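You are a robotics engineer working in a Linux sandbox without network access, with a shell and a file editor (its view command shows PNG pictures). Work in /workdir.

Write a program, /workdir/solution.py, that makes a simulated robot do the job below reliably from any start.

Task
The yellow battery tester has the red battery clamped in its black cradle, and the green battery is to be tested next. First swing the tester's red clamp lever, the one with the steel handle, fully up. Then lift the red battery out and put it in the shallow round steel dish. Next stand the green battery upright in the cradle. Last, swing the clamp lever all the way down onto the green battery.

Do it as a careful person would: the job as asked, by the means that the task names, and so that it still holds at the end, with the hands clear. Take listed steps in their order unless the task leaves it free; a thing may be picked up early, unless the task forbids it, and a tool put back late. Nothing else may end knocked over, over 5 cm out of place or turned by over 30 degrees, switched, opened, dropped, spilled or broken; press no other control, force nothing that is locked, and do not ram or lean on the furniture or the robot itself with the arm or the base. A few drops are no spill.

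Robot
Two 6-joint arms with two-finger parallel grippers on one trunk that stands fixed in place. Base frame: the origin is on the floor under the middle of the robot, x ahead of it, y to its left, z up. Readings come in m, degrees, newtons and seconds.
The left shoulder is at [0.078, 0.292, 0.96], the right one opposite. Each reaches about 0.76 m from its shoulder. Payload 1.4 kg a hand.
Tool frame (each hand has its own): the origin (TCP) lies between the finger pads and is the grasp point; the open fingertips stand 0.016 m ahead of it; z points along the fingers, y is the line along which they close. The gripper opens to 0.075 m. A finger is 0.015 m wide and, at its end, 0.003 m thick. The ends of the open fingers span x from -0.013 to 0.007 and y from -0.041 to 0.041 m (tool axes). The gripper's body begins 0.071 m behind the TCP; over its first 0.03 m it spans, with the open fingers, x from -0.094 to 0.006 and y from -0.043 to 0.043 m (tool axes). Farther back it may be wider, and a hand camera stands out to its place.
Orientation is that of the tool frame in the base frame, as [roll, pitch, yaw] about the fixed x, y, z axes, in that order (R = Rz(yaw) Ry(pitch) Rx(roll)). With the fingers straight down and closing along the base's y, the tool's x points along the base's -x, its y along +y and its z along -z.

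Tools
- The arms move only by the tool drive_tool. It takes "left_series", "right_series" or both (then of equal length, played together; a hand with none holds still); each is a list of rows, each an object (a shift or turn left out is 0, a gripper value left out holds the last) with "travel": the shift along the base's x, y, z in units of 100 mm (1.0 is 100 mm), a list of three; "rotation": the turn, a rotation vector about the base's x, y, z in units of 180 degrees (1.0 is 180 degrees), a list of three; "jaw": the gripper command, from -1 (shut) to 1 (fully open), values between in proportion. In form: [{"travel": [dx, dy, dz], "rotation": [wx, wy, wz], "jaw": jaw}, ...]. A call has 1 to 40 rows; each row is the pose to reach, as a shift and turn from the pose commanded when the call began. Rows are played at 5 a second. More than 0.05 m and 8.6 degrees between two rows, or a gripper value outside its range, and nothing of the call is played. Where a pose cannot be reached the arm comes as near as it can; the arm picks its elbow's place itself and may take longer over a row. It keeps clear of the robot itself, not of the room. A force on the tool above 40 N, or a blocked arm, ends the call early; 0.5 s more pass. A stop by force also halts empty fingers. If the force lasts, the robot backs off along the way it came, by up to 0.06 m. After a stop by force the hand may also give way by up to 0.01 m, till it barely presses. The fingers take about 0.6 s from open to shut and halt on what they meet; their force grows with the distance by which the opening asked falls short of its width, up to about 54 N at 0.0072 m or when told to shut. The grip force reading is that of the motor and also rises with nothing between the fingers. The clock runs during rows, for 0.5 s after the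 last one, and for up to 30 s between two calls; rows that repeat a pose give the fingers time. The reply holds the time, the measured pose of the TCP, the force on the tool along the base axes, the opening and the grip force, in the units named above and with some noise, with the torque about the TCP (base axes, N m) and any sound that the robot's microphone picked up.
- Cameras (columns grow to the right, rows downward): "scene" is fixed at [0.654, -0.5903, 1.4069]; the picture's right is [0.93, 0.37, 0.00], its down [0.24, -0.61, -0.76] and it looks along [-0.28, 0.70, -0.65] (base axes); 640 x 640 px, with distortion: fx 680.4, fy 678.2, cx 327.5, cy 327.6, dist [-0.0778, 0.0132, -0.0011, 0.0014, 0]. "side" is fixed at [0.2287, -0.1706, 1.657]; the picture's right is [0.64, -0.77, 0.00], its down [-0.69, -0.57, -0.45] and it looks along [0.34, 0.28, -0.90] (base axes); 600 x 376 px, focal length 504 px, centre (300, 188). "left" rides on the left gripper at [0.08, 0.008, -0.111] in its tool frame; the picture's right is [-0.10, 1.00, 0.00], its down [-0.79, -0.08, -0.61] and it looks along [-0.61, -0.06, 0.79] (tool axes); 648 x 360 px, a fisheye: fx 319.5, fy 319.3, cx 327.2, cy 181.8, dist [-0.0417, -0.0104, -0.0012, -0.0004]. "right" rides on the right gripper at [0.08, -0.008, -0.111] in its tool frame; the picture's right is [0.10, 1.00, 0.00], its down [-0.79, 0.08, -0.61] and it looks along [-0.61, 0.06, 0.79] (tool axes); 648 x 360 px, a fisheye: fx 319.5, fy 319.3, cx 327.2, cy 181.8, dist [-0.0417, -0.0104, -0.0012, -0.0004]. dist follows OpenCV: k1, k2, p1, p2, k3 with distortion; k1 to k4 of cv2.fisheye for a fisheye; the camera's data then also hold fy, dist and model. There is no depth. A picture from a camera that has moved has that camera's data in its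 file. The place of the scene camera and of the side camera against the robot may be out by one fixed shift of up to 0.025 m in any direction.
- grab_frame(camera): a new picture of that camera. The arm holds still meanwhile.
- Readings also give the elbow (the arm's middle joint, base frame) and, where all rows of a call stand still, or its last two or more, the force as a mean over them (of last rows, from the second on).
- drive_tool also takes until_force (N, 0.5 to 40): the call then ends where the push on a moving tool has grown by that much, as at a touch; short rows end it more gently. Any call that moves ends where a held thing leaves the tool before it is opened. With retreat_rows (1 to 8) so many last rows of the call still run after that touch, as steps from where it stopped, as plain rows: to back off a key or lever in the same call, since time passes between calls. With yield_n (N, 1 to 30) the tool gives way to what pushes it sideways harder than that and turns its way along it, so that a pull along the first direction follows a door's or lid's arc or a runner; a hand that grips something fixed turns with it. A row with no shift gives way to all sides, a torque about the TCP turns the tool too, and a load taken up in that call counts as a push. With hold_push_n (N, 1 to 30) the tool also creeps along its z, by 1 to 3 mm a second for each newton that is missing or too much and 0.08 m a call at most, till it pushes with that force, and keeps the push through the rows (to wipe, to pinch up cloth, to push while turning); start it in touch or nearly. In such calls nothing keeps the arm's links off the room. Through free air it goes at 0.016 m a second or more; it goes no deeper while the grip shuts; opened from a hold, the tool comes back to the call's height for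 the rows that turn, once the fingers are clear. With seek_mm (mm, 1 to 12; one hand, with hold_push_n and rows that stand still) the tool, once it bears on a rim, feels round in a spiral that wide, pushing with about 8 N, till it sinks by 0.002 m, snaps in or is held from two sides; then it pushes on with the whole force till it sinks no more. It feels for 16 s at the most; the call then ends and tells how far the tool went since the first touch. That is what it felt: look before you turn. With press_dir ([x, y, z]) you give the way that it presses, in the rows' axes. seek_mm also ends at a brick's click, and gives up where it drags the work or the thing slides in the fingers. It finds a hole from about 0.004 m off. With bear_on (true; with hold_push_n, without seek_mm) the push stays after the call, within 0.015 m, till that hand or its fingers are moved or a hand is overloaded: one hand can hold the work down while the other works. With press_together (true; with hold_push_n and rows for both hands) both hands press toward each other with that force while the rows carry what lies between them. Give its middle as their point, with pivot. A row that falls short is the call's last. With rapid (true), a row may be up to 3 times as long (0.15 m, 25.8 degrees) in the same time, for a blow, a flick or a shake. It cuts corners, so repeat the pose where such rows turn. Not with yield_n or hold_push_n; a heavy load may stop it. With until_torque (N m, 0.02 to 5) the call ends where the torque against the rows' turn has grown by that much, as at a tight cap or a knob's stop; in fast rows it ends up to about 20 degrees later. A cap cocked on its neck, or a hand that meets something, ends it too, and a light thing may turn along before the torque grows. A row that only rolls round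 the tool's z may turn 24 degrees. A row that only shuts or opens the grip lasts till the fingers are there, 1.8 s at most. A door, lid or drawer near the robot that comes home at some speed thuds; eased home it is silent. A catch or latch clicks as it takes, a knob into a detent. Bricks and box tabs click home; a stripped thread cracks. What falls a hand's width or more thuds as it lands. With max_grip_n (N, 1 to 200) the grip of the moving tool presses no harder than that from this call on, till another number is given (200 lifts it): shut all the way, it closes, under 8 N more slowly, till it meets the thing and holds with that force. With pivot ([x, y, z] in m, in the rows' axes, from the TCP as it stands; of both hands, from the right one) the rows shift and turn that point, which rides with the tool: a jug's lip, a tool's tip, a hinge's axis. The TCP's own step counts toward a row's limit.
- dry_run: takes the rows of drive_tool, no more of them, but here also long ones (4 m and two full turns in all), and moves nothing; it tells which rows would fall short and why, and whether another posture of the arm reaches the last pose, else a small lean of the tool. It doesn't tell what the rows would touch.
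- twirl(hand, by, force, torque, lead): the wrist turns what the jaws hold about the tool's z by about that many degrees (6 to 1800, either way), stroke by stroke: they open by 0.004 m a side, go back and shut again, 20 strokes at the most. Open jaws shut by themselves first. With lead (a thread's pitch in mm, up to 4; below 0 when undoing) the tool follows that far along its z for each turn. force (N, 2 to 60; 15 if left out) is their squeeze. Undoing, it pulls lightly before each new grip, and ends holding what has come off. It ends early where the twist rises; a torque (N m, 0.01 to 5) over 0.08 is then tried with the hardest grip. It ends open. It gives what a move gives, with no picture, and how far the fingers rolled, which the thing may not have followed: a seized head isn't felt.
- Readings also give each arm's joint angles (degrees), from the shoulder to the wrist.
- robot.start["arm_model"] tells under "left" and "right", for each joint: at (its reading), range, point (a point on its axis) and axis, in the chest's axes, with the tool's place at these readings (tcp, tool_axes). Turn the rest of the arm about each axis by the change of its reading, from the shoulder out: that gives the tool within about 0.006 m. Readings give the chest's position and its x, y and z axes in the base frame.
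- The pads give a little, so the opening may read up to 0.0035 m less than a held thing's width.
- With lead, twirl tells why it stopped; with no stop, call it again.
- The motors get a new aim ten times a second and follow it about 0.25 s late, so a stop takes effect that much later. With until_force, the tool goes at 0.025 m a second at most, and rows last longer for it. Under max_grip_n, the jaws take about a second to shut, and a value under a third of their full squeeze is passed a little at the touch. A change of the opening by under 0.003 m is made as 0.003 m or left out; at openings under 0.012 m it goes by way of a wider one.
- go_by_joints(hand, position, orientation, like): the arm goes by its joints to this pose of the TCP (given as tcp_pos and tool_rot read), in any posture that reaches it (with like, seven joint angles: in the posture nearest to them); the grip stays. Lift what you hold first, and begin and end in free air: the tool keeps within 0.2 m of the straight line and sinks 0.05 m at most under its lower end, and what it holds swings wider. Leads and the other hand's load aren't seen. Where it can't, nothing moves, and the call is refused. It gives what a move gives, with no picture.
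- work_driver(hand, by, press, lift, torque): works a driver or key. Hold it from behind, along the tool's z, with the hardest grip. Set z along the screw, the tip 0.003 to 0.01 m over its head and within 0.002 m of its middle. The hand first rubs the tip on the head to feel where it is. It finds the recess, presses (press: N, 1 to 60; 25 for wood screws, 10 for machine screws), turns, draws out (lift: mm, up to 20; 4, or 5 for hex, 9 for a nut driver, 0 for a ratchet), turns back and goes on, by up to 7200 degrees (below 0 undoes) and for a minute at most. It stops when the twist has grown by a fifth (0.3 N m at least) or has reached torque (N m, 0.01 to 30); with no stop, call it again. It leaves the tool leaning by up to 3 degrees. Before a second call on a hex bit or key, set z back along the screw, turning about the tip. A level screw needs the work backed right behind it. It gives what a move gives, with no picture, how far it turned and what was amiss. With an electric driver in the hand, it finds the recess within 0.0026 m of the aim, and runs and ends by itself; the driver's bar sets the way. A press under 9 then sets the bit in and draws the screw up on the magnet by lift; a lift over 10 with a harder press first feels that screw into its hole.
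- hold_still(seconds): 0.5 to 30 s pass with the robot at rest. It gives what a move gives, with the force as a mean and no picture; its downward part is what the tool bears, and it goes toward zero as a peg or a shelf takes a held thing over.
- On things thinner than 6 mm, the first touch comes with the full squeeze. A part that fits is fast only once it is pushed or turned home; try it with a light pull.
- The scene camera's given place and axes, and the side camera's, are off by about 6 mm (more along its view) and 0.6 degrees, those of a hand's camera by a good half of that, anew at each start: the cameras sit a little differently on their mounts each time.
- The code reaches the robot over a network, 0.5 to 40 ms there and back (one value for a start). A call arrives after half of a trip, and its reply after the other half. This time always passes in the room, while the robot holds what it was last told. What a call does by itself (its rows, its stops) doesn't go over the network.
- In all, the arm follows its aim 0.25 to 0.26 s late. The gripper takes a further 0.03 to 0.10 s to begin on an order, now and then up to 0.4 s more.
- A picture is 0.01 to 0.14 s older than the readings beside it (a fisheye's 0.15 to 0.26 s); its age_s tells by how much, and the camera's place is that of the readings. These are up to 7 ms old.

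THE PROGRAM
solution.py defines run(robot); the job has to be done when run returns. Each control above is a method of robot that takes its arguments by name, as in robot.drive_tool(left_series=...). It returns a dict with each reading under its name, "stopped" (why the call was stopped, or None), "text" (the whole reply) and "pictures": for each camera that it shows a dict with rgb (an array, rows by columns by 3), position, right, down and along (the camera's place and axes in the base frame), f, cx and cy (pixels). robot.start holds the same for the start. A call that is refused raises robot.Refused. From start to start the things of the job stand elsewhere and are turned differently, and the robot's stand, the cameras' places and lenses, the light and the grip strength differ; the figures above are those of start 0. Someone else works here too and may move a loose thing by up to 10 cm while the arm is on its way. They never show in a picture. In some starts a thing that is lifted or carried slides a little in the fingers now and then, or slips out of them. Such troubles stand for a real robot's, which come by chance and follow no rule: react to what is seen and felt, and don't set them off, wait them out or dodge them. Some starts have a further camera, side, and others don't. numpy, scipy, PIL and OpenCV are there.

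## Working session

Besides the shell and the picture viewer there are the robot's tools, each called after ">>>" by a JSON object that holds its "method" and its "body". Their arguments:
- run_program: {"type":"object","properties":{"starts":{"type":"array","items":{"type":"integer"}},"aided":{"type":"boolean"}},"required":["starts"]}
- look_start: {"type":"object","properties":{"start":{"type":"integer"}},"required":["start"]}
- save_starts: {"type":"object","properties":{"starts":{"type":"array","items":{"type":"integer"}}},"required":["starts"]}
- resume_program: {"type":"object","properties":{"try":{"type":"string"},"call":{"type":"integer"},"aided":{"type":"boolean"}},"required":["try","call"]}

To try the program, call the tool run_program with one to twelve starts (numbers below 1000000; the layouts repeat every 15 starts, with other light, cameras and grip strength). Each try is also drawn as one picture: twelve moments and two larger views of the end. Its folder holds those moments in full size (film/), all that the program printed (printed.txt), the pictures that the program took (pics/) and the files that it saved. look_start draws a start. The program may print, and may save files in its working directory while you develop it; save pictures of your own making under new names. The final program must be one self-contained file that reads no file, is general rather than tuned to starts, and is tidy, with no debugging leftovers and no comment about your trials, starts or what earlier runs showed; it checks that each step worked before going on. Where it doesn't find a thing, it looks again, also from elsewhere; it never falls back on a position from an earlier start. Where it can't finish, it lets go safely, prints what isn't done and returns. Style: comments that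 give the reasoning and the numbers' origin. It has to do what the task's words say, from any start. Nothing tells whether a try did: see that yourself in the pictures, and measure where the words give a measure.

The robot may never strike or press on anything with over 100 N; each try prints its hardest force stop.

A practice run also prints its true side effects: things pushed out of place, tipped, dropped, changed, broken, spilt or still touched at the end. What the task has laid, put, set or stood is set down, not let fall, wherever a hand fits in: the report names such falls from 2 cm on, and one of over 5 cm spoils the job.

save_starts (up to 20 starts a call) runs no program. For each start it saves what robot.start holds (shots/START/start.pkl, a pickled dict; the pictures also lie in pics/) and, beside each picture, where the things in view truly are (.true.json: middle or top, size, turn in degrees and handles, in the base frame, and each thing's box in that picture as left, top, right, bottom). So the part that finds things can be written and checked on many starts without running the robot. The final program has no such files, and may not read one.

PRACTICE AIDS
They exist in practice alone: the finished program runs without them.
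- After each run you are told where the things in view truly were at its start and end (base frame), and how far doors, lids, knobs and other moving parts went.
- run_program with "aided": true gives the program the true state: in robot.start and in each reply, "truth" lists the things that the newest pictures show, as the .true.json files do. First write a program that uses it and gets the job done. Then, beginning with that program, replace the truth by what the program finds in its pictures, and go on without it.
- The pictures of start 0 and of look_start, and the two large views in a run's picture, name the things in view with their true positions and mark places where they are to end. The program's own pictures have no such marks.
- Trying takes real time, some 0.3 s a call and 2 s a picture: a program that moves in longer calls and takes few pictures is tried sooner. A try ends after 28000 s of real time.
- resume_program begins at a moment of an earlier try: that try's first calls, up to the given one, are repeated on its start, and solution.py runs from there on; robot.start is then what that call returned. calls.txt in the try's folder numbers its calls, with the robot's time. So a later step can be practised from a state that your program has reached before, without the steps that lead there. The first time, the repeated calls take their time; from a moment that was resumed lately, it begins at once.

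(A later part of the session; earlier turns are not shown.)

```bash
cd /workdir && sed -n 1010,1450p solution.py
```

```text
    """
    if stands(cell):
        return pose(cell[:3, 3] + 0.013 * UP, aim(tilt, yaw))
    toward_plus = 0.008 * cell[:3, 2] * (yaw % 180 == 0)
    return pose(cell[:3, 3] + 0.004 * UP + toward_plus, aim(tilt, bearing(cell[:3, 2]) + yaw))


def width_in(held):
    """A battery's width between the jaws, which may hold it by its sides or by its ends."""
    return CELL_LENGTH + NUB_HEIGHT if abs(held[1, 2]) > 0.7 else 2 * CELL_RADIUS


def opening_for(cell, T):
    """The jaws' opening on the way to a battery; narrower for a fallen one, which may lie close to something."""
    return min(width_in(inv(T) @ cell) + (0.032 if stands(cell) else 0.016), WIDEST)


def rest_pose(held, place, yaw, standing):
    """The tool's pose, heading `yaw`, at which a battery that it holds so stands or lies on `place`."""
    axis = held[:3, 2]
    tilt = np.degrees(np.arctan2(-axis[0], -axis[2]))
    R = aim(tilt if standing else 20 if abs(axis[1]) > 0.7 else tilt % 180 - 90, yaw)
    axis = R @ axis
    R = spin(np.cross(axis, UP if standing else unit(axis * (1, 1, 0)))) @ R
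    return with_point(R, held[:3, 3], place + UP * (CELL_LENGTH / 2 if standing else CELL_RADIUS))


# ---------------------------------------------------------------- the job

# Poses are given as (x, y, z, tilt, yaw) for the left hand and mirrored for the right one. A hand waits at the
# bench's near edge or, should it hide the middle of the bench from a fixed camera there, beside the robot.
HOMES = [(0.25, 0.42, 1.03, 15, 20), (0.1, 0.55, 1.0, 30, 80)]
BENCH_MIDDLE = [(x, y, BENCH) for x in np.linspace(0.3, 0.65, 7) for y in np.linspace(-0.3, 0.3, 11)]
# From here a hand's camera overlooks the bench.
LOOKOUTS = [(0.36, 0.2, 1.02, 15, -15), (0.25, 0.2, 1.02, 8, -35), (0.42, 0.36, 1.0, 22, -55)]

FINGERTIP = np.array([0.006, 0.0, 0.0165])  # the shut fingers' lowest corner when they lean
# Free yellow top to hold the tester down by: between cradle and test button, or beyond the button.
HOLD_SPOTS = np.array([[-0.018, -0.049, TESTER_TOP], [0.007, -0.107, TESTER_TOP]])
BUTTON_AND_CRADLE = np.vstack([solid.cloud for solid in TESTER if solid.corners[:, 2].max() > 0.03])
HOLD_FORCE = 13.0  # N; with the tester's own 4.5 N that outweighs 1.4 N m at the hinge
# Grips on the lever: its point, the point between the pads that takes it, and the width there.
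Grip = namedtuple("Grip", "lever tool width")
PLATE = Grip((-0.043, 0.0, 0.001), (-0.002, 0.0, 0.007), 0.0172)  # the red plate's end, by its sides
HANDLE = Grip((-0.044, 0.0, 0.022), (-0.003, 0.0, 0.003), 0.007)  # the handle's near leg, by its sides
BOTH_LEGS = Grip((-0.029, 0.0, 0.0185), (0.0, 0.0, 0.0), 0.04)  # the handle's length, from the left
LEVER_SHUT = 1.2  # degrees, lying on a battery's nub
LEVER_CATCH = 8.0  # the catch acts below this angle
PRESS_DOWN = np.array([0.25, 0.0, -1.0])  # leaning toward the post, against the closing torque's tipping
STEEPEST = 78  # degrees from straight down at which the hand's camera still hangs 4 cm over the bench
HOVER = DISH_HEIGHT + 0.008  # how high over its place a battery arrives
ROUNDS = 20  # the job takes five or six; the rest are for what goes wrong
MOST_TORQUE = 1.5  # N m; the stiffest catch, 25 N at the handle, takes 1.05


class Job:
    def __init__(self, robot):
        self.robot = robot
        self.hands = self.left, self.right = Hand(robot, "left"), Hand(robot, "right")
        self.left.other, self.right.other = self.right, self.left
        self.bench = Bench(self.hands)
        self.tester_touched = False  # since a fixed camera last saw it
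        self.catch = 0.0  # the torque last used on a stiff catch
        self.onward = {}  # the ease of going on from a battery set aside, by its place and direction
        self.cameras = {name: None for name in ("scene", "side") if name in robot.start["pictures"]}
        for hand in self.hands:
            hand.see(robot.start["pictures"][hand.side])
        self.homes = {hand: self.choose_home(hand) for hand in self.hands}

    # ------------------------------------------------------------ looking

    def choose_home(self, hand):
        views = [View(self.robot.start["pictures"][name], name) for name in self.cameras]

        def hidden(T):
            return sum((view.first_hit(view.scene([], None, hand.silhouette(T)),
                                       view.project(BENCH_MIDDLE))[0] >= 0).sum() for view in views)

        return min((hand.mirrored(*home) for home in HOMES), key=hidden)

    def fixed_view(self, name):
        view = View(self.robot.grab_frame(camera=name)["pictures"][name], name)
        view.blockers = [piece for hand in self.hands for piece in hand.silhouette(hand.pose)]
        if self.cameras[name] is not None:
            view.T = self.cameras[name]
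        return view

    def hand_view(self, hand):
        view = hand.see()
        view.blockers += hand.other.silhouette(hand.other.pose)
        return view

    def sight(self, hand, needed=True, close=False):
        """Corrects a hand's pose by where its camera sees the tester; returns the corrected view.

        close: from near the lever the yellow body is out of sight, so what stands on it counts too.
        """
        bench, view = self.bench, self.hand_view(hand)
        parts = ["lever", *filter(bench.seated, bench.cells)] if close else []
        model = TESTER + [solid for solids, T in bench.things(*{"tester", *bench.cells} - {*parts}) if close
                          for solid in placed(solids, inv(bench.tester) @ T)]
        slack = [0.01] * 3 + [3] * 3 if hand.located else [0.025] * 3 + [4] * 3
        T, share, count = view.locate(model, bench.tester, slack, bench.things("tester", *parts),
                                      80 if close or not hand.located else 40)
        fix = bench.tester @ inv(T)
        # A hand's error changes by up to 2 cm with its posture; a bigger jump means that the tester has been moved.
        jump = np.linalg.norm(gap(hand.pose, fix @ hand.pose)[0])
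        if share < 0.55 or count < 40 or jump > (0.025 if hand.located else 0.06):
            if needed:
                hand.located = False
                raise Trouble(f"the {hand.side} camera doesn't see the tester where it was")
            return view
        hand.correct(fix @ hand.pose)
        view.T, view.blockers[0] = fix @ view.T, (view.blockers[0][0], hand.pose)
        return view

    def all_views(self):
        """The fixed cameras first, then the hands' cameras from one lookout after another."""
        for name in self.cameras:
            yield self.fixed_view(name)
        for lookout, hand in product(LOOKOUTS, self.hands):
            if not hand.carrying and self.attempt(self.travel, hand, hand.mirrored(*lookout), WIDEST):
                view = self.hand_view(hand) if self.bench.tester is None else self.sight(hand, needed=False)
                self.park(hand)
                yield view

    def survey(self):
        """Finds everything anew; later views are taken only while something is missing or doubtful."""
        bench, taken, more = self.bench, [], self.all_views()

        def search(finder, *args, sure=0.0, views=len(self.cameras) + 2 * len(LOOKOUTS)):
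            best = None
            for i in range(views):
                taken.extend(islice(more, max(0, i + 1 - len(taken))))
                found = finder(taken[i], *args) if i < len(taken) else None
                best = max(filter(None, (best, found)), key=lambda find: find[1], default=None)
                if best and best[1] > sure - 0.04 * i:
                    break
            return best and best[0]

        tester = search(self.spot_tester)
        if tester is None:
            raise Trouble("the tester isn't to be seen")
        self.note_tester(tester)
        if any(T is None for T in self.cameras.values()):
            taken.extend(islice(more, max(0, len(self.cameras) - len(taken))))
            for view in taken:
                self.register(view)
        angle = search(self.spot_lever, views=len(self.cameras))
        bench.angle = bench.angle if angle is None else angle
        for paint in bench.cells:
            if not bench.holder(paint):
                bench.cells[paint] = search(self.spot_cell, paint, sure=0.7)
        bench.dish, self.onward = search(self.spot_dish, sure=0.58), {}
        # From afar the angle is good to 2.5 degrees, which may not tell a shut lever from one on its catch.
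        if (angle is None or 3 < angle < 7) and not self.laden():
            if not (self.face_lever(side=True) or self.face_lever()) and angle is None:
                raise Trouble("the lever isn't to be seen")
            self.park(self.left)

    def note_tester(self, T):
        """Where someone else has put the tester, it is to stay; where the lever has dragged it, it isn't.

        A shift of up to 7 cm with no hand on the lever may be either's doing: half way is near to both places.
        """
        bench = self.bench
        if bench.tester is None:
            bench.home = T
        elif not self.tester_touched and apart(T[:3, 3], bench.tester[:3, 3]) > 0.025:
            bench.home = T if apart(T[:3, 3], bench.home[:3, 3]) > 0.07 else part_way(bench.home, T, 0.5)
        bench.move_tester(T)
        self.tester_touched = False

    def spot_tester(self, view):
        bench = self.bench
        if view.fisheye:
            slack = [0.03, 0.03, 0.012, 3, 3, 20]
        elif self.cameras[view.camera] is None:
            slack = [0.03, 0.03, 0.02, 0.7, 0.7, 20]
        else:
            slack = [0.03, 0.03, 0.001, 0.2, 0.2, 20]
        found = None
        if bench.tester is not None:
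            T, share, count = view.locate(TESTER, bench.tester, slack, bench.things("tester"), 20)
            found = (T, count) if share > 0.8 and count > 50 else None
        seated = "red" if bench.tester is None else next(filter(bench.seated, bench.cells), None)
        found = found or find_tester(view, bench.angle, seated, slack)
        if found and self.cameras.get(view.camera) is None:
            view.T = upright(found[0]) @ inv(found[0]) @ view.T
        return found and (upright(found[0]), found[1])

    def register(self, view):
        """A fixed camera's stated place is out by up to 3 cm: the tester, once found, gives the true one."""
        bench = self.bench
        if view.camera in self.cameras and self.cameras[view.camera] is None:
            T, share, count = view.locate(TESTER, bench.tester, [0.03] * 3 + [0.7] * 3, bench.things("tester"))
            if share > 0.7 and count > 40:
                view.T = self.cameras[view.camera] = bench.tester @ inv(T) @ view.T

    def spot_lever(self, view):
        return find_lever(view, self.bench.tester, self.bench.things("lever"))

    def spot_cell(self, view, paint):
        """Looks for a battery in the cradle, and else anywhere; where it was before counts for more."""
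        bench, others = self.bench, self.bench.things(paint)
        found = fit_cell(view, paint, seat(bench.tester), others, 0.002, 1.0, 4)
        if found and apart(found[0][:3, 3], bench.tester[:3, 3]) < 0.007:
            return found[0], found[1] + 0.2
        candidates = find_cells(view, paint, others)
        found = bench.cells[paint] is not None and fit_cell(view, paint, bench.cells[paint], others, 0.004, 2.0, 6)
        if found:
            candidates.append((found[0], found[1] + 0.03))
        if not candidates:
            return None
        T, merit = max(candidates, key=lambda fit: fit[1])
        T = bench.grounded(view, T)
        # On the cradle's rim it looks much as it does inside, so that verdict calls for further views.
        return T, merit - 0.4 * (apart(T[:3, 3], bench.tester[:3, 3]) < 0.03)

    def spot_dish(self, view):
        """Other edges on the bench score up to 0.48 as a ring; less will do where the dish was before."""
        before = self.bench.dish
        area = DISH_AREA if before is None else before[:2] + [[-0.12], [0.12]]  # it may be moved by 0.1 m
        place, score = find_dish(view, self.bench.things(), area)
        if before is not None and apart(place, before) < (0.025 if view.fisheye else 0.01):
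            place, score = before if view.fisheye else place, score + 0.2  # a hand may be out by 2 cm
        return (place, score) if score > 0.5 else None

    # ------------------------------------------------------------ getting about

    def laden(self):
        return any(hand.carrying for hand in self.hands)

    def ease(self, hand, T, obstacles, opening, rise=0.0):
        """From 0 to 1: how freely a hand gets to a pose, from behind and from above; below 0 it doesn't."""
        poses = [T, backed(T, 0.025), backed(T, 0.06), shifted(T, rise * UP)]
        spare = hand.spare(poses).min() / 8
        if spare < 0:
            return -1.0
        room = min(clearance(gripper(opening)[1:], poses, obstacles, BENCH - 0.008),  # fingertips may go low
                   clearance(HAND_BODY, poses, obstacles, BENCH + 0.004))
        return min(spare, 0.15 if self.bench.among_tools([T]) else 1,
                   np.interp(room, (0, 0.004, 0.012), (0, 0.1, 1), left=-1))

    def easiest(self, hand, poses, obstacles, opening, also=lambda T: T, least=0.0):
        """The first of these poses that the hand gets to freely, and to `also` of it; else the best, or None."""
        best = (least - 0.05, None)
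        for T in poses:
            ease = min(self.ease(hand, P, obstacles, opening) for P in (T, also(T)))
            if ease > best[0] + 0.05:
                best = (ease, T)
            if ease > 0.95:
                break
        return best[1]

    def ways(self, hand, target):
        """Lists of waypoints to a pose, from the low and short ones to the high ones."""
        start = hand.pose

        def raised(T, height, slant=0.0):
            rise = max(BENCH + height - T[2, 3], 0)
            return shifted(T, rise * (UP - slant * T[:3, 2] * (1, 1, 0)))

        if hand.carrying:
            half = part_way(start, target, 0.5)[:3, :3]
            front = apply(self.bench.tester, [(-0.07, -0.04, 0), (-0.1, -0.08, 0), (-0.07, 0.04, 0)])
            for height in (max(start[2, 3], target[2, 3]) - BENCH, 0.13, 0.2):
                up, over = raised(start, height), raised(target, height)
                yield [up, over, target]
                for via in front:
                    yield [up, pose((*via[:2], up[2, 3]), half), over, target]
        else:
            if apart(start[:3, 3], target[:3, 3]) < 0.13:
                yield [target]
            # Over longer ways an empty hand stays above the tallest tools about.
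            for height, slant in product((0.16, 0.22), (0.5, 0.0, 1.2)):
                up, over = raised(start, height, slant), raised(target, height, slant)
                yield [up, over, target]
                yield [up, *hand.sweep(up, over), target]
        for lift in (0, 6, 12, 20) if hand.carrying else (15, 25):
            yield hand.sweep(start, target, lift)

    def travel(self, hand, target, opening=None):
        """Takes a hand to a pose by the first way that it reaches and that clears the known things."""
        bench, start = self.bench, hand.pose
        solids = hand_solids(max(hand.opening, opening or 0))
        if hand.carrying:
            solids = solids + [Solid("plain", apply(hand.cell, CELL[hand.carrying][0].corners[::3]))]
        obstacles = bench.obstacles(hand)

        def room(poses):
            """The least room, and the least less what the hand's error grows by as it turns: 2 cm in 90 degrees."""
            rooms = np.array([clearance(solids, [T], obstacles) for T in poses])
            return rooms.min(), min(rooms - [0.012 * np.linalg.norm(gap(start, T)[1]) for T in poses])

        least, enough = np.minimum(np.array(room([start, target])) - 0.002, (0.005, 0.012))
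        options = [(way, between(start, way, 0.012)) for way in self.ways(hand, target)]
        if hand.carrying:  # should it slip, it mustn't land on the test button
            button = apply(bench.tester, BUTTON)
            options.sort(key=lambda option: min(apart(T[:3, 3], button) for T in option[1]) < 0.04)
        options.sort(key=lambda option: bench.among_tools(option[1]))
        best = (-np.inf, None)
        for way, poses in options:
            spare = hand.spare([start] + poses)
            if spare[1:].min() > min(spare[0], max(spare[-1], 0), 1) - 1:
                bare, safe = room(poses)
                best = (safe, way) if bare > least and safe > best[0] else best
            if best[0] > enough:
                break
        if best[1] is None:
            raise Trouble(f"the {hand.side} hand finds no clear way")
        hand.go(*best[1], within=0.008, step=0.015 if hand.carrying else 0.03, opening=opening)

    def carry(self, hand, target):
        """Takes a battery to a pose; if the hand has to turn much, it stops short to see its error by the tester."""
        bench, turned = self.bench, np.degrees(np.linalg.norm(gap(hand.pose, target)[1]))
        if not hand.located or abs(lean(hand.pose) - lean(target)) > 25 or turned > 70:
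            obstacles, corners = bench.obstacles(hand), apply(bench.tester, TESTER[0].corners)
            stops = [shifted(target, up * UP - back * unit(target[:3, 2] * (1, 1, 0)))
                     for back, up in product((0.04, 0.065, 0.09), (0.0, 0.02))]
            stops = [T for T in stops if self.ease(hand, T, obstacles, hand.opening) > 0.1]
            if stops and self.attempt(self.travel, hand, max(stops, key=lambda T: min(hand.in_view(T, corners), 0.9))):
                self.check_grip(hand)
        self.travel(hand, target)

    def back_off(self, hand, distance, rise=0.0):
        """Draws a hand back along its fingers; where the arm can't, more toward its shoulder."""
        start = shifted(hand.pose, rise * UP)
        inward = unit((hand.arm.points[0] - hand.position) * (1, 1, 0))
        ends = [shifted(backed(start, distance * (1 - share / 2)), distance * share * inward) for share in (0, 0.5, 1)]
        hand.move(start, ends[np.minimum(hand.spare(ends), 0).argmax()], step=0.01)

    def park(self, hand):
        if np.linalg.norm(gap(hand.pose, self.homes[hand])[0]) > 0.04:
            self.travel(hand, self.homes[hand])

    def get_clear(self, hand):
        if hand.gripping and not hand.carrying:
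            hand.release()
        if hand.position[2] < BENCH + 0.16 and self.bench.tester is not None:
            near = clearance(hand_solids(hand.opening), [hand.pose], self.bench.obstacles(hand)) < 0.015
            hand.relax()
            if near:
                self.back_off(hand, *((0.0, 0.03) if hand.carrying else (0.04, 0.012)))

    def withdraw(self):
        """Gets both hands clear of the things; a battery that is still in one is set down on the way."""
        for hand in self.hands:
            self.attempt(self.get_clear, hand)
            if hand.carrying:
                self.follow_tester()
                self.attempt(self.put_aside, hand)
        for hand in self.hands:
            if not hand.carrying and not self.attempt(self.park, hand):
                self.attempt(self.back_off, hand, 0.04, 0.03)
                self.attempt(self.park, hand)

    # ------------------------------------------------------------ the lever

    def hold_tester(self, left_poses):
        """The tester is lighter than its catch is stiff, so the right hand's fingertips press it down."""
        hand, bench = self.right, self.bench
        obstacles = np.vstack([bench.obstacles(hand, "tester"), apply(bench.tester, BUTTON_AND_CRADLE)]
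                              + [apply(T, solid.cloud) for T in left_poses for solid in hand_solids(0.064)])
        for spot in apply(bench.tester, HOLD_SPOTS):
            touch = self.easiest(hand, [with_point(bench.tester[:3, :3] @ aim(tilt, yaw), FINGERTIP, spot)
                                        for tilt in (38, 45, 52) for yaw in (35, 50, 20, 65, 5)],
                                 obstacles, 0.0, lambda T: shifted(T, 0.03 * UP), least=0.3)
            if touch is not None:
                break
        else:
            raise Trouble("the right hand has no room to hold the tester")
        if not hand.located:
            self.travel(hand, shifted(backed(touch, 0.11), 0.05 * UP), WIDEST)
            self.sight(hand)
        self.travel(hand, shifted(backed(touch, 0.06), 0.03 * UP), WIDEST)
        self.sight(hand)
        hand.go(shifted(backed(touch, 0.02), 0.02 * UP), opening=0.0, within=0.004)
        self.sight(hand)
        hand.go(shifted(touch, 0.008 * UP), step=0.008, within=0.003)
        self.sight(hand)
        hand.move(shifted(touch, -0.002 * UP), step=0.004, touching=True)
        # Leaning the push along the fingers spares the weak wrist, and friction still holds it.
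        # The links bend under the load, so the push is renewed from where the hand has got to.
        push = HOLD_FORCE * (0.3 * unit(touch[:3, 2] * (1, 1, 0)) - UP)
        for share in (0.4, 1):
            tip = apply(hand.pose, FINGERTIP)
            if apart(tip, spot) > 0.008 or abs(tip[2] - spot[2]) > 0.008:
                raise Trouble("the fingertips didn't come to rest on the tester")
            hand.move(hand.pose, touching=True, push=share * push)

    def face_lever(self, side=False):
        """Brings the left hand before or beside the lever; returns whether its angle could be measured."""
        hand, bench = self.left, self.bench
        if self.laden():
            raise Trouble("the hands aren't free for the lever")
        place, yaw = ((-0.03, 0.075, 0.165), -58) if side else ((-0.075, 0, 0.155), 0)
        lookout = self.easiest(hand, [bench.tester @ pose(place, aim(tilt, yaw)) for tilt in (38, 45, 52, 28, 60)],
                               bench.obstacles(hand), WIDEST)
        if lookout is None:
            raise Trouble("the left hand has no room to look at the lever")
        if not hand.located:
            self.travel(hand, shifted(backed(lookout, 0.03), 0.01 * UP), WIDEST)
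            self.sight(hand)
        self.travel(hand, lookout, WIDEST)
        if self.tester_touched:
            self.follow_tester()
        found = self.spot_lever(self.sight(hand))
        bench.angle = found[0] if found else bench.angle
        return found is not None

    def follow_tester(self):
        """A hand on the lever drags the light tester by as much as its own error; the fixed cameras tell."""
        found = next(filter(None, (self.spot_tester(self.fixed_view(name)) for name in self.cameras)), None)
        self.note_tester(found[0] if found else self.bench.tester)

    def on_lever(self, grip, tilt, yaw=0):
        bench = self.bench
        return with_point(bench.tester[:3, :3] @ aim(tilt, yaw), grip.tool,
                          apply(lever_pose(bench.tester, bench.angle), grip.lever))

    def swung(self, T, degrees, place=None):
        """A hand on the lever, once that has turned and the tester has gone to `place`."""
        tester = self.bench.tester
        return lever_pose(tester if place is None else place, degrees) @ inv(lever_pose(tester, 0)) @ T

    def near_lever(self, grip, target):
        """Brings the open jaws close to the lever; returns whether they get there after what that look shows."""
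        self.travel(self.left, backed(target, 0.04), grip.width + 0.024)
        self.sight(self.left, needed=False, close=True)
        return self.left.spare([target])[0] > 0

    def take_lever(self, grip, target):
        hand = self.left
        hand.go(backed(target, 0.022), step=0.008, within=0.003)
        self.sight(hand, close=True)
        hand.go(target, step=0.005)
        self.tester_touched = True
        # 10 mm short gives the full squeeze, yet can't spin the tester far should the handle slip.
        if abs(hand.grip(grip.width - 0.01) - grip.width) > 0.0045:
            raise Trouble(f"the fingers shut to {hand.opening * 1000:.0f} mm, which isn't the lever's width")
```

```bash
cd /workdir && sed -n 1450,1895p solution.py
```

```text
            raise Trouble(f"the fingers shut to {hand.opening * 1000:.0f} mm, which isn't the lever's width")

    def leave_lever(self, turned):
        hand, bench = self.left, self.bench
        bench.angle = np.clip(bench.angle + turned, LEVER_SHUT, LEVER_UP)
        hand.release()
        self.back_off(hand, 0.04)

    def plan_stroke(self, grip, to):
        """The pose at which to grip the lever, and the degrees toward an angle that the hand can then turn it."""
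        hand, bench = self.left, self.bench
        obstacles, whole = bench.obstacles(hand, "lever"), to - bench.angle
        best = (0.0, None, 0.0)
        for tilt in range(STEEPEST, 0, -6):
            target = self.on_lever(grip, tilt)
            ease = self.ease(hand, target, obstacles, grip.width + 0.024)
            for by in np.linspace(0, whole, int(abs(whole) / 6) + 2)[1:]:
                if ease < 0.3 or not 0 < tilt - by <= STEEPEST:
                    break
                ease = min(ease, self.ease(hand, self.swung(target, by), obstacles, grip.width + 0.026))
                if ease >= 0.3 and abs(by) + 5 * ease > best[0]:
                    best = (abs(by) + 5 * ease, target, by)
        if best[1] is None:
            raise Trouble("the left hand has no room to turn the lever")
        return best[1:]

    def stroke(self, grip, to, place=None):
        """Turns the lever toward an angle as far as one grip allows, and slides the tester to `place`.

        The hand holds hard and turns with the lever: a torque doesn't drag the tester as a push would.
        With no place given, the tester goes back toward where it first stood. Returns the angle aimed at.
        """
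        hand, bench = self.left, self.bench
        for _ in range(3):
            target, by = self.plan_stroke(grip, to)
            if self.near_lever(grip, target):
                break
        self.take_lever(grip, target)
        start = hand.pose
        while abs(by) > 6 and hand.spare([self.swung(start, by)])[0] < 0:  # a close look may cost reach
            by -= 3 * np.sign(by)
        places = [part_way(bench.tester, bench.home if place is None else place, s) for s in (1, 0.6, 0.3, 0)]
        place = places[np.minimum(hand.spare([self.swung(start, by, T) for T in places]), 1).argmax()]
        free = max(by, min(0, LEVER_CATCH - bench.angle))
        hand.move(*[self.swung(start, share * free, part_way(bench.tester, place, share))
                    for share in np.linspace(0, 1, int(abs(free) / 3) + 4)], touching=True)
        if by < free:  # into the catch, with as much force as the wrist can spare
            hand.move(self.swung(start, by, place), touching=True, push=place[:3, :3] @ PRESS_DOWN * 7)
        bench.move_tester(place)
        aimed = bench.angle + by
        self.leave_lever(by)
        return aimed

    def side_grip(self, way, place, least):
        """The pose for taking both legs of the handle, were the tester at `place`; None if there is no room.

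        The jaws have to be within 14 degrees of square: any more and their squeeze spins the tester.
        """
        hand, bench = self.left, self.bench
        seated = list(filter(bench.seated, bench.cells))
        obstacles = bench.obstacles(hand, "tester", "lever", *seated)
        if clearance(TESTER[:1], [place], obstacles, 0) < 0.008 and not np.allclose(place, bench.tester):
            return None
        poses = [self.swung(self.on_lever(BOTH_LEGS, tilt, yaw), 0, place)
                 for yaw in (-87, -82, -77) for tilt in (66, 60, 72, 54, 78)]
        about = lever_pose(place, 13 if way > 0 else -8) @ inv(lever_pose(place, 0))
        return self.easiest(hand, poses, obstacles, BOTH_LEGS.width + 0.026, lambda T: about @ T, least)

    def work_catch(self, way):
        """Turns the lever out of its catch (+1) or into it (-1), holding the handle by both its legs.

        A pinch slips at a third of a N m, so it serves only where this grip has no room. The torque grows
        in small steps, each counted from where the hand is, so nothing is wound up when the catch gives.
        """
        hand, bench = self.left, self.bench
        self.face_lever(side=True)
        target = self.side_grip(way, bench.tester, 0.45)
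        if target is None:  # at the end of the arm's reach, the tester is first turned a little toward it
            places = [bench.home @ pose(TESTER_MIDDLE + (dx, 0, 0), turn("z", yaw)) @ pose(-TESTER_MIDDLE)
                      for dx, yaw in ((0, 0), (0, 10), (-0.015, 14), (0, 18), (-0.03, 18))]
            place = next((T for T in places if self.side_grip(way, T, 0.8) is not None), None)
            if place is not None:
                self.face_lever()
                self.stroke(HANDLE, bench.angle, place)
                self.face_lever(side=True)
            target = self.side_grip(way, bench.tester, 0.0)
        grip = BOTH_LEGS
        if target is None:
            self.face_lever()
            grip, target = HANDLE, self.easiest(hand, [self.on_lever(HANDLE, tilt) for tilt in (62, 70, 54, 78, 46)],
                                                bench.obstacles(hand, "lever"), HANDLE.width + 0.026,
                                                lambda T: self.swung(T, 18 if way > 0 else -10))
        if target is None:
            raise Trouble("the left hand has no room to grip the handle")
        if way > 0:
            self.hold_tester([target, backed(target, 0.04), self.swung(target, 15)])
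        self.near_lever(grip, target)
        self.take_lever(grip, target)
        start, width = hand.pose, hand.opening
        axis, handle = apply(pose(rotation=bench.tester[:3, :3]), [(0, 1, 0), grip.lever])
        # On the way down, 10 N at the handle for each N m keep the tester from tipping; the rest is torque.
        force = bench.tester[:3, :3] @ PRESS_DOWN * (10 if way < 0 else 0)
        torque = (way - np.cross(handle, force) @ axis) * axis
        # Shutting takes about what opening took; each further try gets more.
        most = MOST_TORQUE if way > 0 else min(self.catch + 0.3, MOST_TORQUE)
        for self.catch in np.arange(0.2, most + 0.05, 0.1):
            hand.move(self.swung(hand.pose, 0.5 * way), touching=True,
                      push=self.catch * force, torque=self.catch * torque)
            turned = np.degrees(gap(start, hand.pose)[1] @ axis)
            # The pads alone give 6 degrees for each N m; closing jaws mean that the handle is slipping.
            if turned > LEVER_CATCH + 4 or hand.opening < width - 0.002:
                break
        self.leave_lever(turned)

    def raise_lever(self):
        """The angle is measured to 2 degrees, so the lever is up once a stroke has also aimed past its stop."""
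        bench, past = self.bench, False
        if bench.angle < LEVER_CATCH:
            return self.work_catch(+1)
        self.face_lever()
        for _ in range(5):
            if LEVER_CATCH - 2 < bench.angle < LEVER_UP - (3 if past else 0.5):
                past = self.stroke(HANDLE if bench.angle < 25 else PLATE, LEVER_UP + 2) > LEVER_UP + 1
                self.face_lever()

    def lower_lever(self):
        bench = self.bench
        if bench.angle < LEVER_CATCH + 3:
            return self.work_catch(-1)
        for _ in range(6):
            if bench.angle > LEVER_CATCH + 3:
                self.face_lever()
            if bench.angle > LEVER_CATCH + 3:
                self.stroke(*((PLATE, 25) if bench.angle > 45 else (HANDLE, LEVER_SHUT - 3)))

    # ------------------------------------------------------------ the batteries

    def goal(self, paint, cell):
        """Where a battery is to rest, and whether standing; a fallen red one may lie in the dish."""
        if paint == "red":
            return self.bench.dish + DISH_FLOOR * UP, lean(cell) < 45
        return apply(self.bench.tester, CRADLE_FLOOR * UP), True

    def headings(self, hand, place, most=45, step=15):
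        """Yaws for a hand at a place, the most natural first."""
        natural = bearing(place - hand.arm.points[0])
        return [natural + side * turned for turned in range(0, most + 1, step) for side in (1, -1)][1:]

    def best_rest(self, hand, held, place, standing, obstacles):
        """The easiest pose at which to set down a battery held so: (ease, pose)."""
        best = (-1.0, None)
        if standing and width_in(held) > CELL_LENGTH:  # held by its ends, it can't be stood on one
            return best
        for yaw in self.headings(hand, place, 135):
            T = rest_pose(held, place, yaw, standing)
            ease = self.ease(hand, T, obstacles, min(width_in(held) + 0.027, WIDEST), HOVER)
            if ease > best[0] + 0.05:
                best = (ease, T)
            if ease > 0.95:
                break
        return best

    def grips(self, paint, cell):
        """Every way to take a battery, the steadiest first: ease, hand, (tilt, yaw), and its pose in the tool."""
        for hand in sorted(self.hands, key=lambda hand: apart(hand.arm.points[0], cell[:3, 3])):
            obstacles = self.bench.obstacles(hand, paint)
            if stands(cell):
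                grips = product((45, 50, 38, 54, 30, 20), self.headings(hand, cell[:3, 3]))
            else:  # by its sides, or else by its ends
                grips = [*product((20, 33, 45, 5, -12, -32, -27, -20), (0, 180)), *product((20, 35, 0, 45), (90, -90))]
            for grip in grips:
                T = grip_pose(cell, *grip)
                ease = self.ease(hand, T, obstacles, opening_for(cell, T), 0.03)
                if ease > 0:
                    yield ease, hand, grip, inv(T) @ cell

    def direct_grip(self, paint, cell):
        """How a battery is best taken straight to its goal: (ease, hand, grip)."""
        place, standing = self.goal(paint, cell)
        best, rests = (-1.0, None, None), {}
        for ease, hand, grip, held in self.grips(paint, cell):
            if ease > best[0] + 0.05:
                key = (hand.side, *held[:3, 2].round(1))
                if key not in rests:
                    rests[key] = self.best_rest(hand, held, place, standing, self.bench.obstacles(hand, paint))[0]
                if min(ease, rests[key]) > best[0] + 0.05:
                    best = (min(ease, rests[key]), hand, grip)
            if best[0] > 0.95:
                break
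        return best

    def best_aside(self, hand, paint, held, standing):
        """Where a battery held so is best set down to be taken anew: (ease of what follows, place, yaw)."""
        obstacles, onward, best = self.bench.obstacles(hand, paint), self.onward, (-2.0, None, None)
        for place in self.bench.spots:
            if np.linalg.norm(obstacles - place, axis=1).min() < 0.05:
                continue
            for yaw in self.headings(hand, place, 120, 30):
                rest = rest_pose(held, place, yaw, standing)
                ease = self.ease(hand, rest, obstacles, WIDEST, HOVER)
                if ease > 0.2 and paint == "red" and self.bench.dish is None:
                    return ease, place, yaw
                if ease > max(best[0], 0.2):
                    key = (*place, *(3 * (rest @ held)[:3, 2]).round())
                    if key not in onward:  # at worst, a plus end that points more ahead is a step forward
                        onward[key] = max(self.direct_grip(paint, rest @ held)[0], 0.1 * key[3] - 0.5)
                    best = max(best, (min(ease, onward[key]), place, yaw), key=lambda option: option[0])
                if best[0] > 0.6:
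                    return best
        return best

    def choose_grip(self, paint):
        """The hand and grip for a battery: straight to its goal if that is easy, or else to a better place."""
        cell = self.bench.cells[paint]
        best, kinds = self.direct_grip(paint, cell), set()
        if best[0] < 0.2:
            for ease, hand, grip, held in sorted(self.grips(paint, cell), key=lambda way: -round(way[0], 1)):
                if ease > best[0] + 0.1 and best[0] < 0.6 and (hand, grip[1]) not in kinds:
                    kinds.add((hand, grip[1]))
                    ease = min(ease, self.best_aside(hand, paint, held, lean(cell) < 45)[0])
                    best = max(best, (ease, hand, grip), key=lambda option: option[0])
        if best[1] is None:
            raise Trouble(f"no hand can get at the {paint} battery")
        return best[1:]

    def track_cell(self, hand, paint, shift):
        """Sees from close by where a loose battery is; returns the view, and whether it was as thought."""
        bench, before = self.bench, self.bench.cells[paint]
        view, others = self.sight(hand, needed=bench.seated(paint)), bench.things(paint)
        found = fit_cell(view, paint, before, others, shift, 3.0 if stands(before) else 6.0)
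        if found and np.linalg.norm(gap(found[0], before)[0]) < 3 * shift and stands(found[0]) == stands(before):
            bench.cells[paint] = found[0]
            return view, True
        found = max(find_cells(view, paint, others), key=lambda fit: fit[1], default=None)
        if found is None:
            raise Trouble(f"the {paint} battery isn't where it was")
        bench.cells[paint] = found[0]
        return view, False

    def find_plus(self, paint):
        """Looks at the ends of a fallen battery till it is clear which is to go up."""
        bench = self.bench
        for end, hand in product((0, 180), self.hands):
            cell = bench.cells[paint]
            lookout = self.easiest(hand, [backed(grip_pose(cell, tilt, end + turned), 0.085)
                                          for turned in (0, 25, -25, 45, -45) for tilt in (25, 40)],
                                   bench.obstacles(hand), WIDEST, least=0.3)
            if lookout is not None:
                self.park(hand.other)
                self.travel(hand, lookout, WIDEST)
                view, _ = self.track_cell(hand, paint, 0.012)
                cell = bench.cells[paint]
                way = 1 if lean(cell) < 45 else plus_end(view, paint, cell, bench.things(paint))
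                if way:
                    bench.cells[paint] = cell_pose(cell[:3, 3], way * cell[:3, 2])
                    return
        raise Trouble(f"neither end of the {paint} battery is to be seen")

    def check_grip(self, hand, at_tester=False):
        """Sees how the battery sits in the jaws, since it may slide."""
        paint, view = hand.carrying, self.sight(hand, at_tester)
        found = fit_cell(view, paint, hand.pose @ hand.cell, self.bench.things(paint), 0.005, 5.0)
        if found:
            hand.cell = inv(hand.pose) @ found[0]

    def approach(self, paint):
        """Brings a hand before a battery, planning anew if it turns out to be elsewhere; returns hand and grip."""
        for _ in range(3):
            if paint == "green" and lean(self.bench.cells[paint]) > 45:
                self.find_plus(paint)
            hand, grip = self.choose_grip(paint)
            self.park(hand.other)
            self.travel(hand, backed(grip_pose(self.bench.cells[paint], *grip), 0.06), WIDEST)
            if self.track_cell(hand, paint, 0.012)[1]:
                return hand, grip
        raise Trouble(f"the {paint} battery isn't where it was")

    def pick(self, hand, paint, grip):
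        bench = self.bench

        def target():
            return grip_pose(bench.cells[paint], *grip)

        width, opening = width_in(inv(target()) @ bench.cells[paint]), opening_for(bench.cells[paint], target())
        for distance, within in ((0.03, 0.003), (0.0, 0.002)):
            hand.go(backed(target(), distance), step=0.01, within=within, opening=opening)
            if not self.track_cell(hand, paint, 0.005)[1]:
                raise Trouble(f"the {paint} battery moved as the hand came near")
        hand.go(target(), step=0.004, within=0.003)
        if abs(hand.grip() - width) > 0.006:
            raise Trouble(f"the fingers shut to {hand.opening * 1000:.0f} mm, which isn't a battery's width")
        hand.cell, hand.carrying = inv(hand.pose) @ bench.cells[paint], paint
        hand.cell[1, 3] = 0  # the jaws centre it
        hand.go(shifted(hand.pose, 0.026 * UP), step=0.005, within=0.004)
        self.check_grip(hand)

    def lower(self, hand, rest, beyond):
        """Lowers the battery in small steps till it is borne; returns how far above `rest` that was.

        The force reading is too coarse for this, but the soft arm simply stays behind its command:
        10 mm of that is about the battery's weight.
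        """
        short = 0.0
        while short < 0.01 and hand.position[2] > rest[2, 3] - beyond:
            height = hand.position[2] - 0.004
            hand.move(shifted(rest, (height - rest[2, 3]) * UP), step=0.004, touching=True)
            missed = hand.position[2] - height
            short = short + missed if missed > 0.0025 else 0.0
        return hand.position[2] - rest[2, 3]

    def let_go(self, hand):
        self.bench.cells[hand.carrying] = self.bench.cell(hand.carrying)
        hand.release()
        self.back_off(hand, 0.05)

    def set_down(self, hand, rest):
        hand.go(shifted(rest, 0.015 * UP), step=0.008, within=0.005)
        self.lower(hand, rest, 0.015)
        self.let_go(hand)

    def put_aside(self, hand):
        """Sets the battery down before the tester, as it hangs if the hand can get low enough, else lying."""
        for standing in (lean(self.bench.cell(hand.carrying)) < 45, False):
            _, place, yaw = self.best_aside(hand, hand.carrying, hand.cell, standing)
            if place is not None:
                break
        else:
            raise Trouble(f"the {hand.side} hand finds no place to set the {hand.carrying} battery down")
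        self.carry(hand, shifted(rest_pose(hand.cell, place, yaw, standing), HOVER * UP))
        self.check_grip(hand)
        self.set_down(hand, rest_pose(hand.cell, place, yaw, standing))

    def goal_rest(self, hand):
        """The pose at which the hand has its battery at its goal, or None if it can't get there."""
        goal = self.goal(hand.carrying, self.bench.cell(hand.carrying))
        return self.best_rest(hand, hand.cell, *goal, self.bench.obstacles(hand))[1]

    def plan_rest(self, hand):
        rest = self.goal_rest(hand)
        if rest is None:
            raise Trouble(f"the {hand.side} hand can't reach the {hand.carrying} battery's place")
        return rest

    def dish_moved(self, hand):
        before = self.bench.dish
        views = (self.fixed_view(name) if name else self.hand_view(hand) for name in (*self.cameras, None))
        found = next(filter(None, map(self.spot_dish, views)), None)
        if not found:
            raise Trouble("the dish isn't to be seen")
        self.bench.dish = found[0]
        return apart(before, found[0]) > 0.008

    def put_in_dish(self, hand):
        for _ in range(3):
            self.carry(hand, shifted(self.plan_rest(hand), HOVER * UP))
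            self.check_grip(hand)
            if not self.dish_moved(hand):
                return self.set_down(hand, self.plan_rest(hand))
        raise Trouble("the dish doesn't stay put")

    def put_in_cradle(self, hand):
        """The cradle leaves 2.5 mm a side; a battery that meets the rim is tried again a little aside."""
        bench, hover = self.bench, CRADLE_RIM - CRADLE_FLOOR + 0.008
        rest = self.plan_rest(hand)
        yaw = bearing(rest[:3, 1]) - 90
        self.carry(hand, shifted(rest, (hover + 0.01) * UP))
        for aside in ((0, 0), (0, 0), (0, 1), (0, -1), (1, 0), (-1, 0)):
            place = apply(bench.tester, (*0.002 * np.array(aside), CRADLE_FLOOR))
            for _ in range(4):
                self.check_grip(hand, True)
                rest = rest_pose(hand.cell, place, yaw, True)
                foot = apply(bench.cell("green"), -CELL_LENGTH / 2 * UP)
                if apart(foot, place) < 0.0015 and abs(hand.position[2] - rest[2, 3] - hover) < 0.004:
                    break
                hand.go(shifted(rest, hover * UP), step=0.004, within=0.0015)
            if self.lower(hand, rest, 0.008) < 0.007:
                return self.let_go(hand)
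            hand.relax()
            hand.move(shifted(hand.pose, 0.008 * UP), step=0.004)
        raise Trouble("the green battery stops on the cradle's rim")

    def bring(self, paint):
        bench, hand = self.bench, self.bench.holder(paint)
        if bench.cell(paint) is None or (paint == "red" and bench.dish is None):
            raise Trouble(f"the {paint} battery or its place isn't to be seen")
        if hand is None:
            hand, grip = self.approach(paint)
            self.pick(hand, paint, grip)
        if self.goal_rest(hand) is None:  # a new grip, or the other hand, will have to do it
            self.put_aside(hand)
        else:
            (self.put_in_dish if paint == "red" else self.put_in_cradle)(hand)

    # ------------------------------------------------------------ the whole

    def to_do(self):
        """The steps that the last survey shows to be left, in their order."""
        bench, steps = self.bench, []
        if not bench.seated("green") and bench.angle < LEVER_UP - 5:
            steps.append(("swing the lever up", self.raise_lever))
        if not bench.in_dish("red"):
            steps.append(("put the red battery in the dish", lambda: self.bring("red")))
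        if not bench.seated("green"):
            steps.append(("stand the green battery in the cradle", lambda: self.bring("green")))
        if not bench.seated("green") or bench.angle > LEVER_SHUT + 2.5:
            steps.append(("swing the lever down", self.lower_lever))
        return steps

    def attempt(self, step, *args):
        """Runs a step and returns whether it worked; if not, says what was seen."""
        try:
            step(*args)
            return True
        except (Trouble, self.robot.Refused) as trouble:
            print("Trouble:", trouble)
            return False

    def give_up(self):
        """A battery that is still held is lowered till it is borne, right where the hand is."""
        for hand in self.hands:
            if hand.carrying:
                height = self.bench.cell(hand.carrying)[2, 3] - BENCH - CELL_RADIUS
                self.attempt(self.lower, hand, shifted(hand.pose, -height * UP), 0.01)
                self.attempt(hand.release)
        self.withdraw()

    def work(self):
        """Each round gets the hands clear, looks at what is left to do, and does the first of it."""
        left = ["find the things on the bench"]
        for rounds in range(ROUNDS + 1):
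            self.withdraw()
            if self.attempt(self.survey):
                steps = self.to_do()
                left = [name for name, _ in steps]
                if not steps:
                    print("Done: the red battery is in the dish, and the green one is clamped in the cradle.")
                    return
                if rounds < ROUNDS:
                    print("Step:", left[0])
                    self.attempt(steps[0][1])
        self.give_up()
        print("Not done:", "; ".join(left))


def run(robot):
    Job(robot).work()
```

```bash
cd /workdir && cat ov3.py && cat exp/e8.py && cat runs/032_start212/printed.txt && ls runs | tail -40 && cat parts/95_dev.py
```

```text
# python ov3.py RUN call[:which]... : overlays of stored hand-camera fits
from dev import *
def unp(th): return [([Solid(p,c) for p,c in so],T) for so,T in th]
r='runs/'+sys.argv[1];F=pickle.load(open(r+'/full.pkl','rb'));ims=[];lab=[]
for a in sys.argv[2:]:
    n,k=(list(map(int,a.split(':')))+[-1])[:2];e=[f for f in F if f[0]==n][k];cam=e[1]
    ns=sorted({f[0] for f in F if f[1]==cam and f[3][0][0][0][0]=='yellow'});fs=sorted(glob.glob(f'{r}/pics/*_{cam}.png'))[1:]
    if len(ns)!=len(fs): print('count',len(ns),len(fs))
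    v=View(loadpic(fs[ns.index(n)][:-4]),cam);v.T=e[2];v.blockers=unp(e[8]);(so,g),=unp(e[3]);oth=unp(e[5])
    T,sh,c=v.locate(so,g,e[4],oth,*e[6],**e[7]);print(a,e[9][1:],(sh,c),v.agreement(so,T,oth))
    im=draw(v,[],2,flip=False);P,N,C=v.edges(so,T,oth);px=v.project(apply(T,P));off,fd=v.find_edges(px,N,C,2)
    for p,ok in zip(px,fd&(abs(off)<1.3)): cv2.circle(im,tuple(((p+.5)*2-.5).round().astype(int).tolist()),2,(255,255,0) if ok else (255,0,255),-1)
    ims.append(im[::-1,::-1]);lab.append(a)
sheet(ims,min(2,len(ims)),(972,540),labels=lab)
# lays the first battery of PAINT down at a random place and heading, then carries on with the job
PAINT = 'green'
_pick = Job.pick; ST = {}
def pick(j, h, paint, grip):
    _pick(j, h, paint, grip)
    if paint == PAINT and not ST:
        ST['done'] = 1; b = j.bench; s = j.robot.start
        rng = np.random.default_rng(int(s['pictures']['scene']['position'][0] * 1e4) % 99991)
        obs = b.obstacles(h)
        for _ in range(300):
            p = apply(b.tester, (rng.uniform(-.13, .0), rng.uniform(-.15, .16), 0)); yaw = rng.uniform(-120, 120)
            T = with_point(aim(4, yaw), h.cell[:3, 3], p + .04 * UP)
            if np.linalg.norm(obs - p, axis=1).min() > .045 and j.ease(h, T, obs, WIDEST, .04) > .5: break
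        log('LAY', rel(p), yaw)
        j.travel(h, shifted(T, .04 * UP)); h.go(T, step=.008, within=.004); h.release(); h.move(shifted(h.pose, .04 * UP))
        raise Trouble('laid down')
Job.pick = pick
Step: swing the lever up
Step: swing the lever up
Step: put the red battery in the dish
Step: stand the green battery in the cradle
Trouble: the green battery left the fingers
Step: stand the green battery in the cradle
Step: stand the green battery in the cradle
Trouble: the green battery isn't where it was
Step: stand the green battery in the cradle
Trouble: the green battery isn't where it was
Step: stand the green battery in the cradle
Trouble: the green battery isn't where it was
Step: stand the green battery in the cradle
Trouble: the green battery isn't where it was
Step: stand the green battery in the cradle
Trouble: the green battery isn't where it was
Step: stand the green battery in the cradle
Trouble: the green battery isn't where it was
Step: stand the green battery in the cradle
Trouble: the left arm can't reach there
Trouble: the left arm can't reach there
Step: stand the green battery in the cradle
Trouble: the green battery left the fingers
Step: stand the green battery in the cradle
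Step: swing the lever down
Step: swing the lever down
Done: the red battery is in the dish, and the green one is clamped in the cradle.
026_start43
026_start44
026_start45
026_start46
027_start43
027_start44
027_start45
027_start47
027_start48
027_start49
028_start50
028_start51
028_start52
028_start53
028_start54
028_start55
028_start56
028_start57
028_start58
028_start59
028_start60
028_start61
029_start62
029_start63
029_start64
029_start65
029_start66
029_start67
032_start210
032_start211
032_start212
032_start213
032_start214
032_start215
032_start216
032_start217
032_start218
032_start219
032_start223
032_start224


# ---- DEV ONLY
import pickle, time, traceback
np.set_printoptions(suppress=True, precision=1, linewidth=200)
LOG = []
def log(*a):
    LOG.append(' '.join(str(x) for x in a))
class Spy:
    def __init__(s, r): s.r = r; s.start = r.start; s.Refused = r.Refused; s.n = 0; s.truth = {}; s.t = 0; s.keep(r.start); s.calls = []
    def keep(s, o):
        for t in o.get('truth', []) or []:
            s.truth[t['name'] + str(t.get('id', ''))] = t
        s.last = o.get('truth', []) or []
    def __getattr__(s, n):
        def f(**k):
            o = getattr(s.r, n)(**k); s.n += 1; s.keep(o); s.t = o.get('time', s.t)
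            if n != 'grab_frame':
                s.calls.append((s.n, k, {a: b for a, b in o.items() if a not in ('pictures', 'truth')}))
                for l in o['text'].split('\n'):
                    if l.strip() and not l.startswith(('left_', 'right_', 'chest', 'time', 'left joints', 'right joints', 'stops so far')): log('      !', l[:160])
            return o
        return f
def tstr(r):
    out = cells = ''
    for t in r.last:
        if t['name'] == 'battery tester contact arm': out += ' LEV %s' % t.get('now')
        if t['name'] == 'battery tester': out += ' TES %s %s t%s' % (t['centre'], t.get('yaw'), t.get('tilt'))
        if t['name'] == 'torch battery': cells += ' B%s t%s' % (t['centre'], t.get('tilt'))
        if t['name'] == 'battery tester test button' and abs(t['now']) > .0002: out += ' BUTTON %s' % t['now']
    return out + cells
def mm(v): return (1000 * np.asarray(v)).round(1)
def wrapm(cls, name, after=None, before=None):
    f = getattr(cls, name)
    def g(self, *a, **k):
        if before: before(self, *a, **k)
        r = f(self, *a, **k)
        if after: after(self, r, *a, **k)
        return r
    setattr(cls, name, g)
JOB = [None]
def rel(p):
    t = JOB[0].bench.tester
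    return mm(apply(inv(t), p)) if t is not None else mm(p)
def a_move(h, r, *w, **k):
    d, rot = gap(h.pose, w[-1])
    log('   %d t%.0f %s move' % (h.robot.n, h.robot.t, h.side[0]), rel(h.position), 'err', mm(-d), np.degrees(-rot).round(1), 'F', h.value('ft_force').round(), 'My %.2f' % h.value('ft_torque')[1], 'op %.1f' % (1000 * h.opening), 'str', np.degrees(h.strain).round(1) if h.strain.any() else '')
wrapm(Hand, 'move', a_move)
wrapm(Hand, 'grip', lambda h, r, *a: log('   %d grip %.1f F %s' % (h.robot.n, 1000 * r, h.value('grip_force'))))
_loc = View.locate
def loc(v, solids, guess, *a, **k):
    r = _loc(v, solids, guess, *a, **k)
    if VERB[0]:
        d, w = gap(guess, r[0])
        log('     %d %s loc %s' % (JOB[0].robot.n, v.camera, 'tester' if solids[0] is TESTER[0] else solids[0].paint), 'sh %.2f n %d' % r[1:], 'd', mm(d), np.degrees(w).round(1), tstr(JOB[0].robot) if solids[0] is TESTER[0] else '')
    if v.fisheye and VERB[0]:
        def pk(th): return [([(x.paint, x.corners.astype(np.float32)) for x in so], T) for so, T in th]
        FULL.append((JOB[0].robot.n, v.camera, v.T.copy(), pk([(solids, guess)]), a[0], pk(a[1]), a[2:], k, pk(v.blockers), r))
    VIEWS.append((JOB[0].robot.n, v.camera, v.T.copy(), 'tester' if solids[0] is TESTER[0] else solids[0].paint, r[0], guess))
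    return r
VERB = [True]; VIEWS = []; FULL = []
View.locate = loc
_fc = find_cells
def find_cells(view, paint, others):
    VERB[0] = False; r = _fc(view, paint, others); VERB[0] = True
    log('     find_cells', view.camera, paint, [(rel(T[:3, 3]), round(T[2, 2], 2), round(m, 2)) for T, m in r]); return r
_fd = find_dish
def find_dish(view, *a, **k):
    r = _fd(view, *a, **k); log('     %d dish' % JOB[0].robot.n, view.camera, r[0] is not None and rel(r[0]), '%.2f' % r[1]); return r
_fl = find_lever
def find_lever(view, *a):
    r = _fl(view, *a); log('     %d lever' % JOB[0].robot.n, view.camera, r and np.round(r, 2).tolist(), tstr(JOB[0].robot)); return r
def a_survey(j, r):
    b = j.bench
    log('SURVEY %d tester' % j.robot.n, mm(b.tester[:3, 3]), '%.1f' % bearing(b.tester[:3, 0]), 'lev %.1f' % b.angle, {p: (None if b.cell(p) is None else (rel(b.cell(p)[:3, 3]), round(lean(b.cell(p))))) for p in b.cells}, 'dish', b.dish is not None and rel(b.dish), 'cpu %.0f' % time.process_time())
wrapm(Job, 'survey', a_survey)
def a_ft(j, r): log('   TESTER off home', mm((j.bench.tester - j.bench.home)[:2, 3]), '%.1f' % (bearing(j.bench.tester[:3, 0]) - bearing(j.bench.home[:3, 0])))
wrapm(Job, 'follow_tester', a_ft); wrapm(Job, 'survey', a_ft)
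wrapm(Job, 'take_lever', before=lambda j, g, T: log('  target tilt %.0f yaw %.0f' % (180 - lean(T), bearing(T[:3, 2]) - bearing(j.bench.tester[:3, 0]))))
for _n in ('hold_tester', 'face_lever', 'take_lever', 'leave_lever', 'work_catch', 'stroke', 'pick', 'lower', 'let_go', 'put_aside', 'find_plus', 'put_in_dish', 'put_in_cradle', 'withdraw'):
    wrapm(Job, _n, before=lambda j, *a, _n=_n, **k: log(' >', _n, [x for x in a if isinstance(x, (int, float, str))]))
wrapm(Job, 'choose_grip', lambda j, r, *a: log(' grip chosen', r[0].side, r[1:], 'cpu %.0f' % time.process_time()))
wrapm(Job, 'check_grip', lambda j, r, h, *a: log('     held', mm(h.cell[:3, 3]), 'axis', h.cell[:3, 2].round(3).tolist(), 'foot', rel(apply(h.pose @ h.cell, -CELL_LENGTH / 2 * UP)), 'lean %.1f' % lean(h.pose @ h.cell)))
_print = print
def print(*a):
    log('##', *a); _print(JOB[0].robot.n, *a)
def run(robot):
    robot = Spy(robot); job = JOB[0] = Job.__new__(Job)
    try:
        job.__init__(robot); job.work()
    except Exception:
        log(traceback.format_exc()); _print(traceback.format_exc())
    open('log.txt', 'w').write('\n'.join(LOG) + '\n'); pickle.dump(VIEWS, open('views.pkl', 'wb')); pickle.dump(FULL, open('full.pkl', 'wb'))
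    pickle.dump(({a: b for a, b in robot.start.items() if a != 'pictures'}, robot.calls), open('calls.pkl', 'wb'))
```

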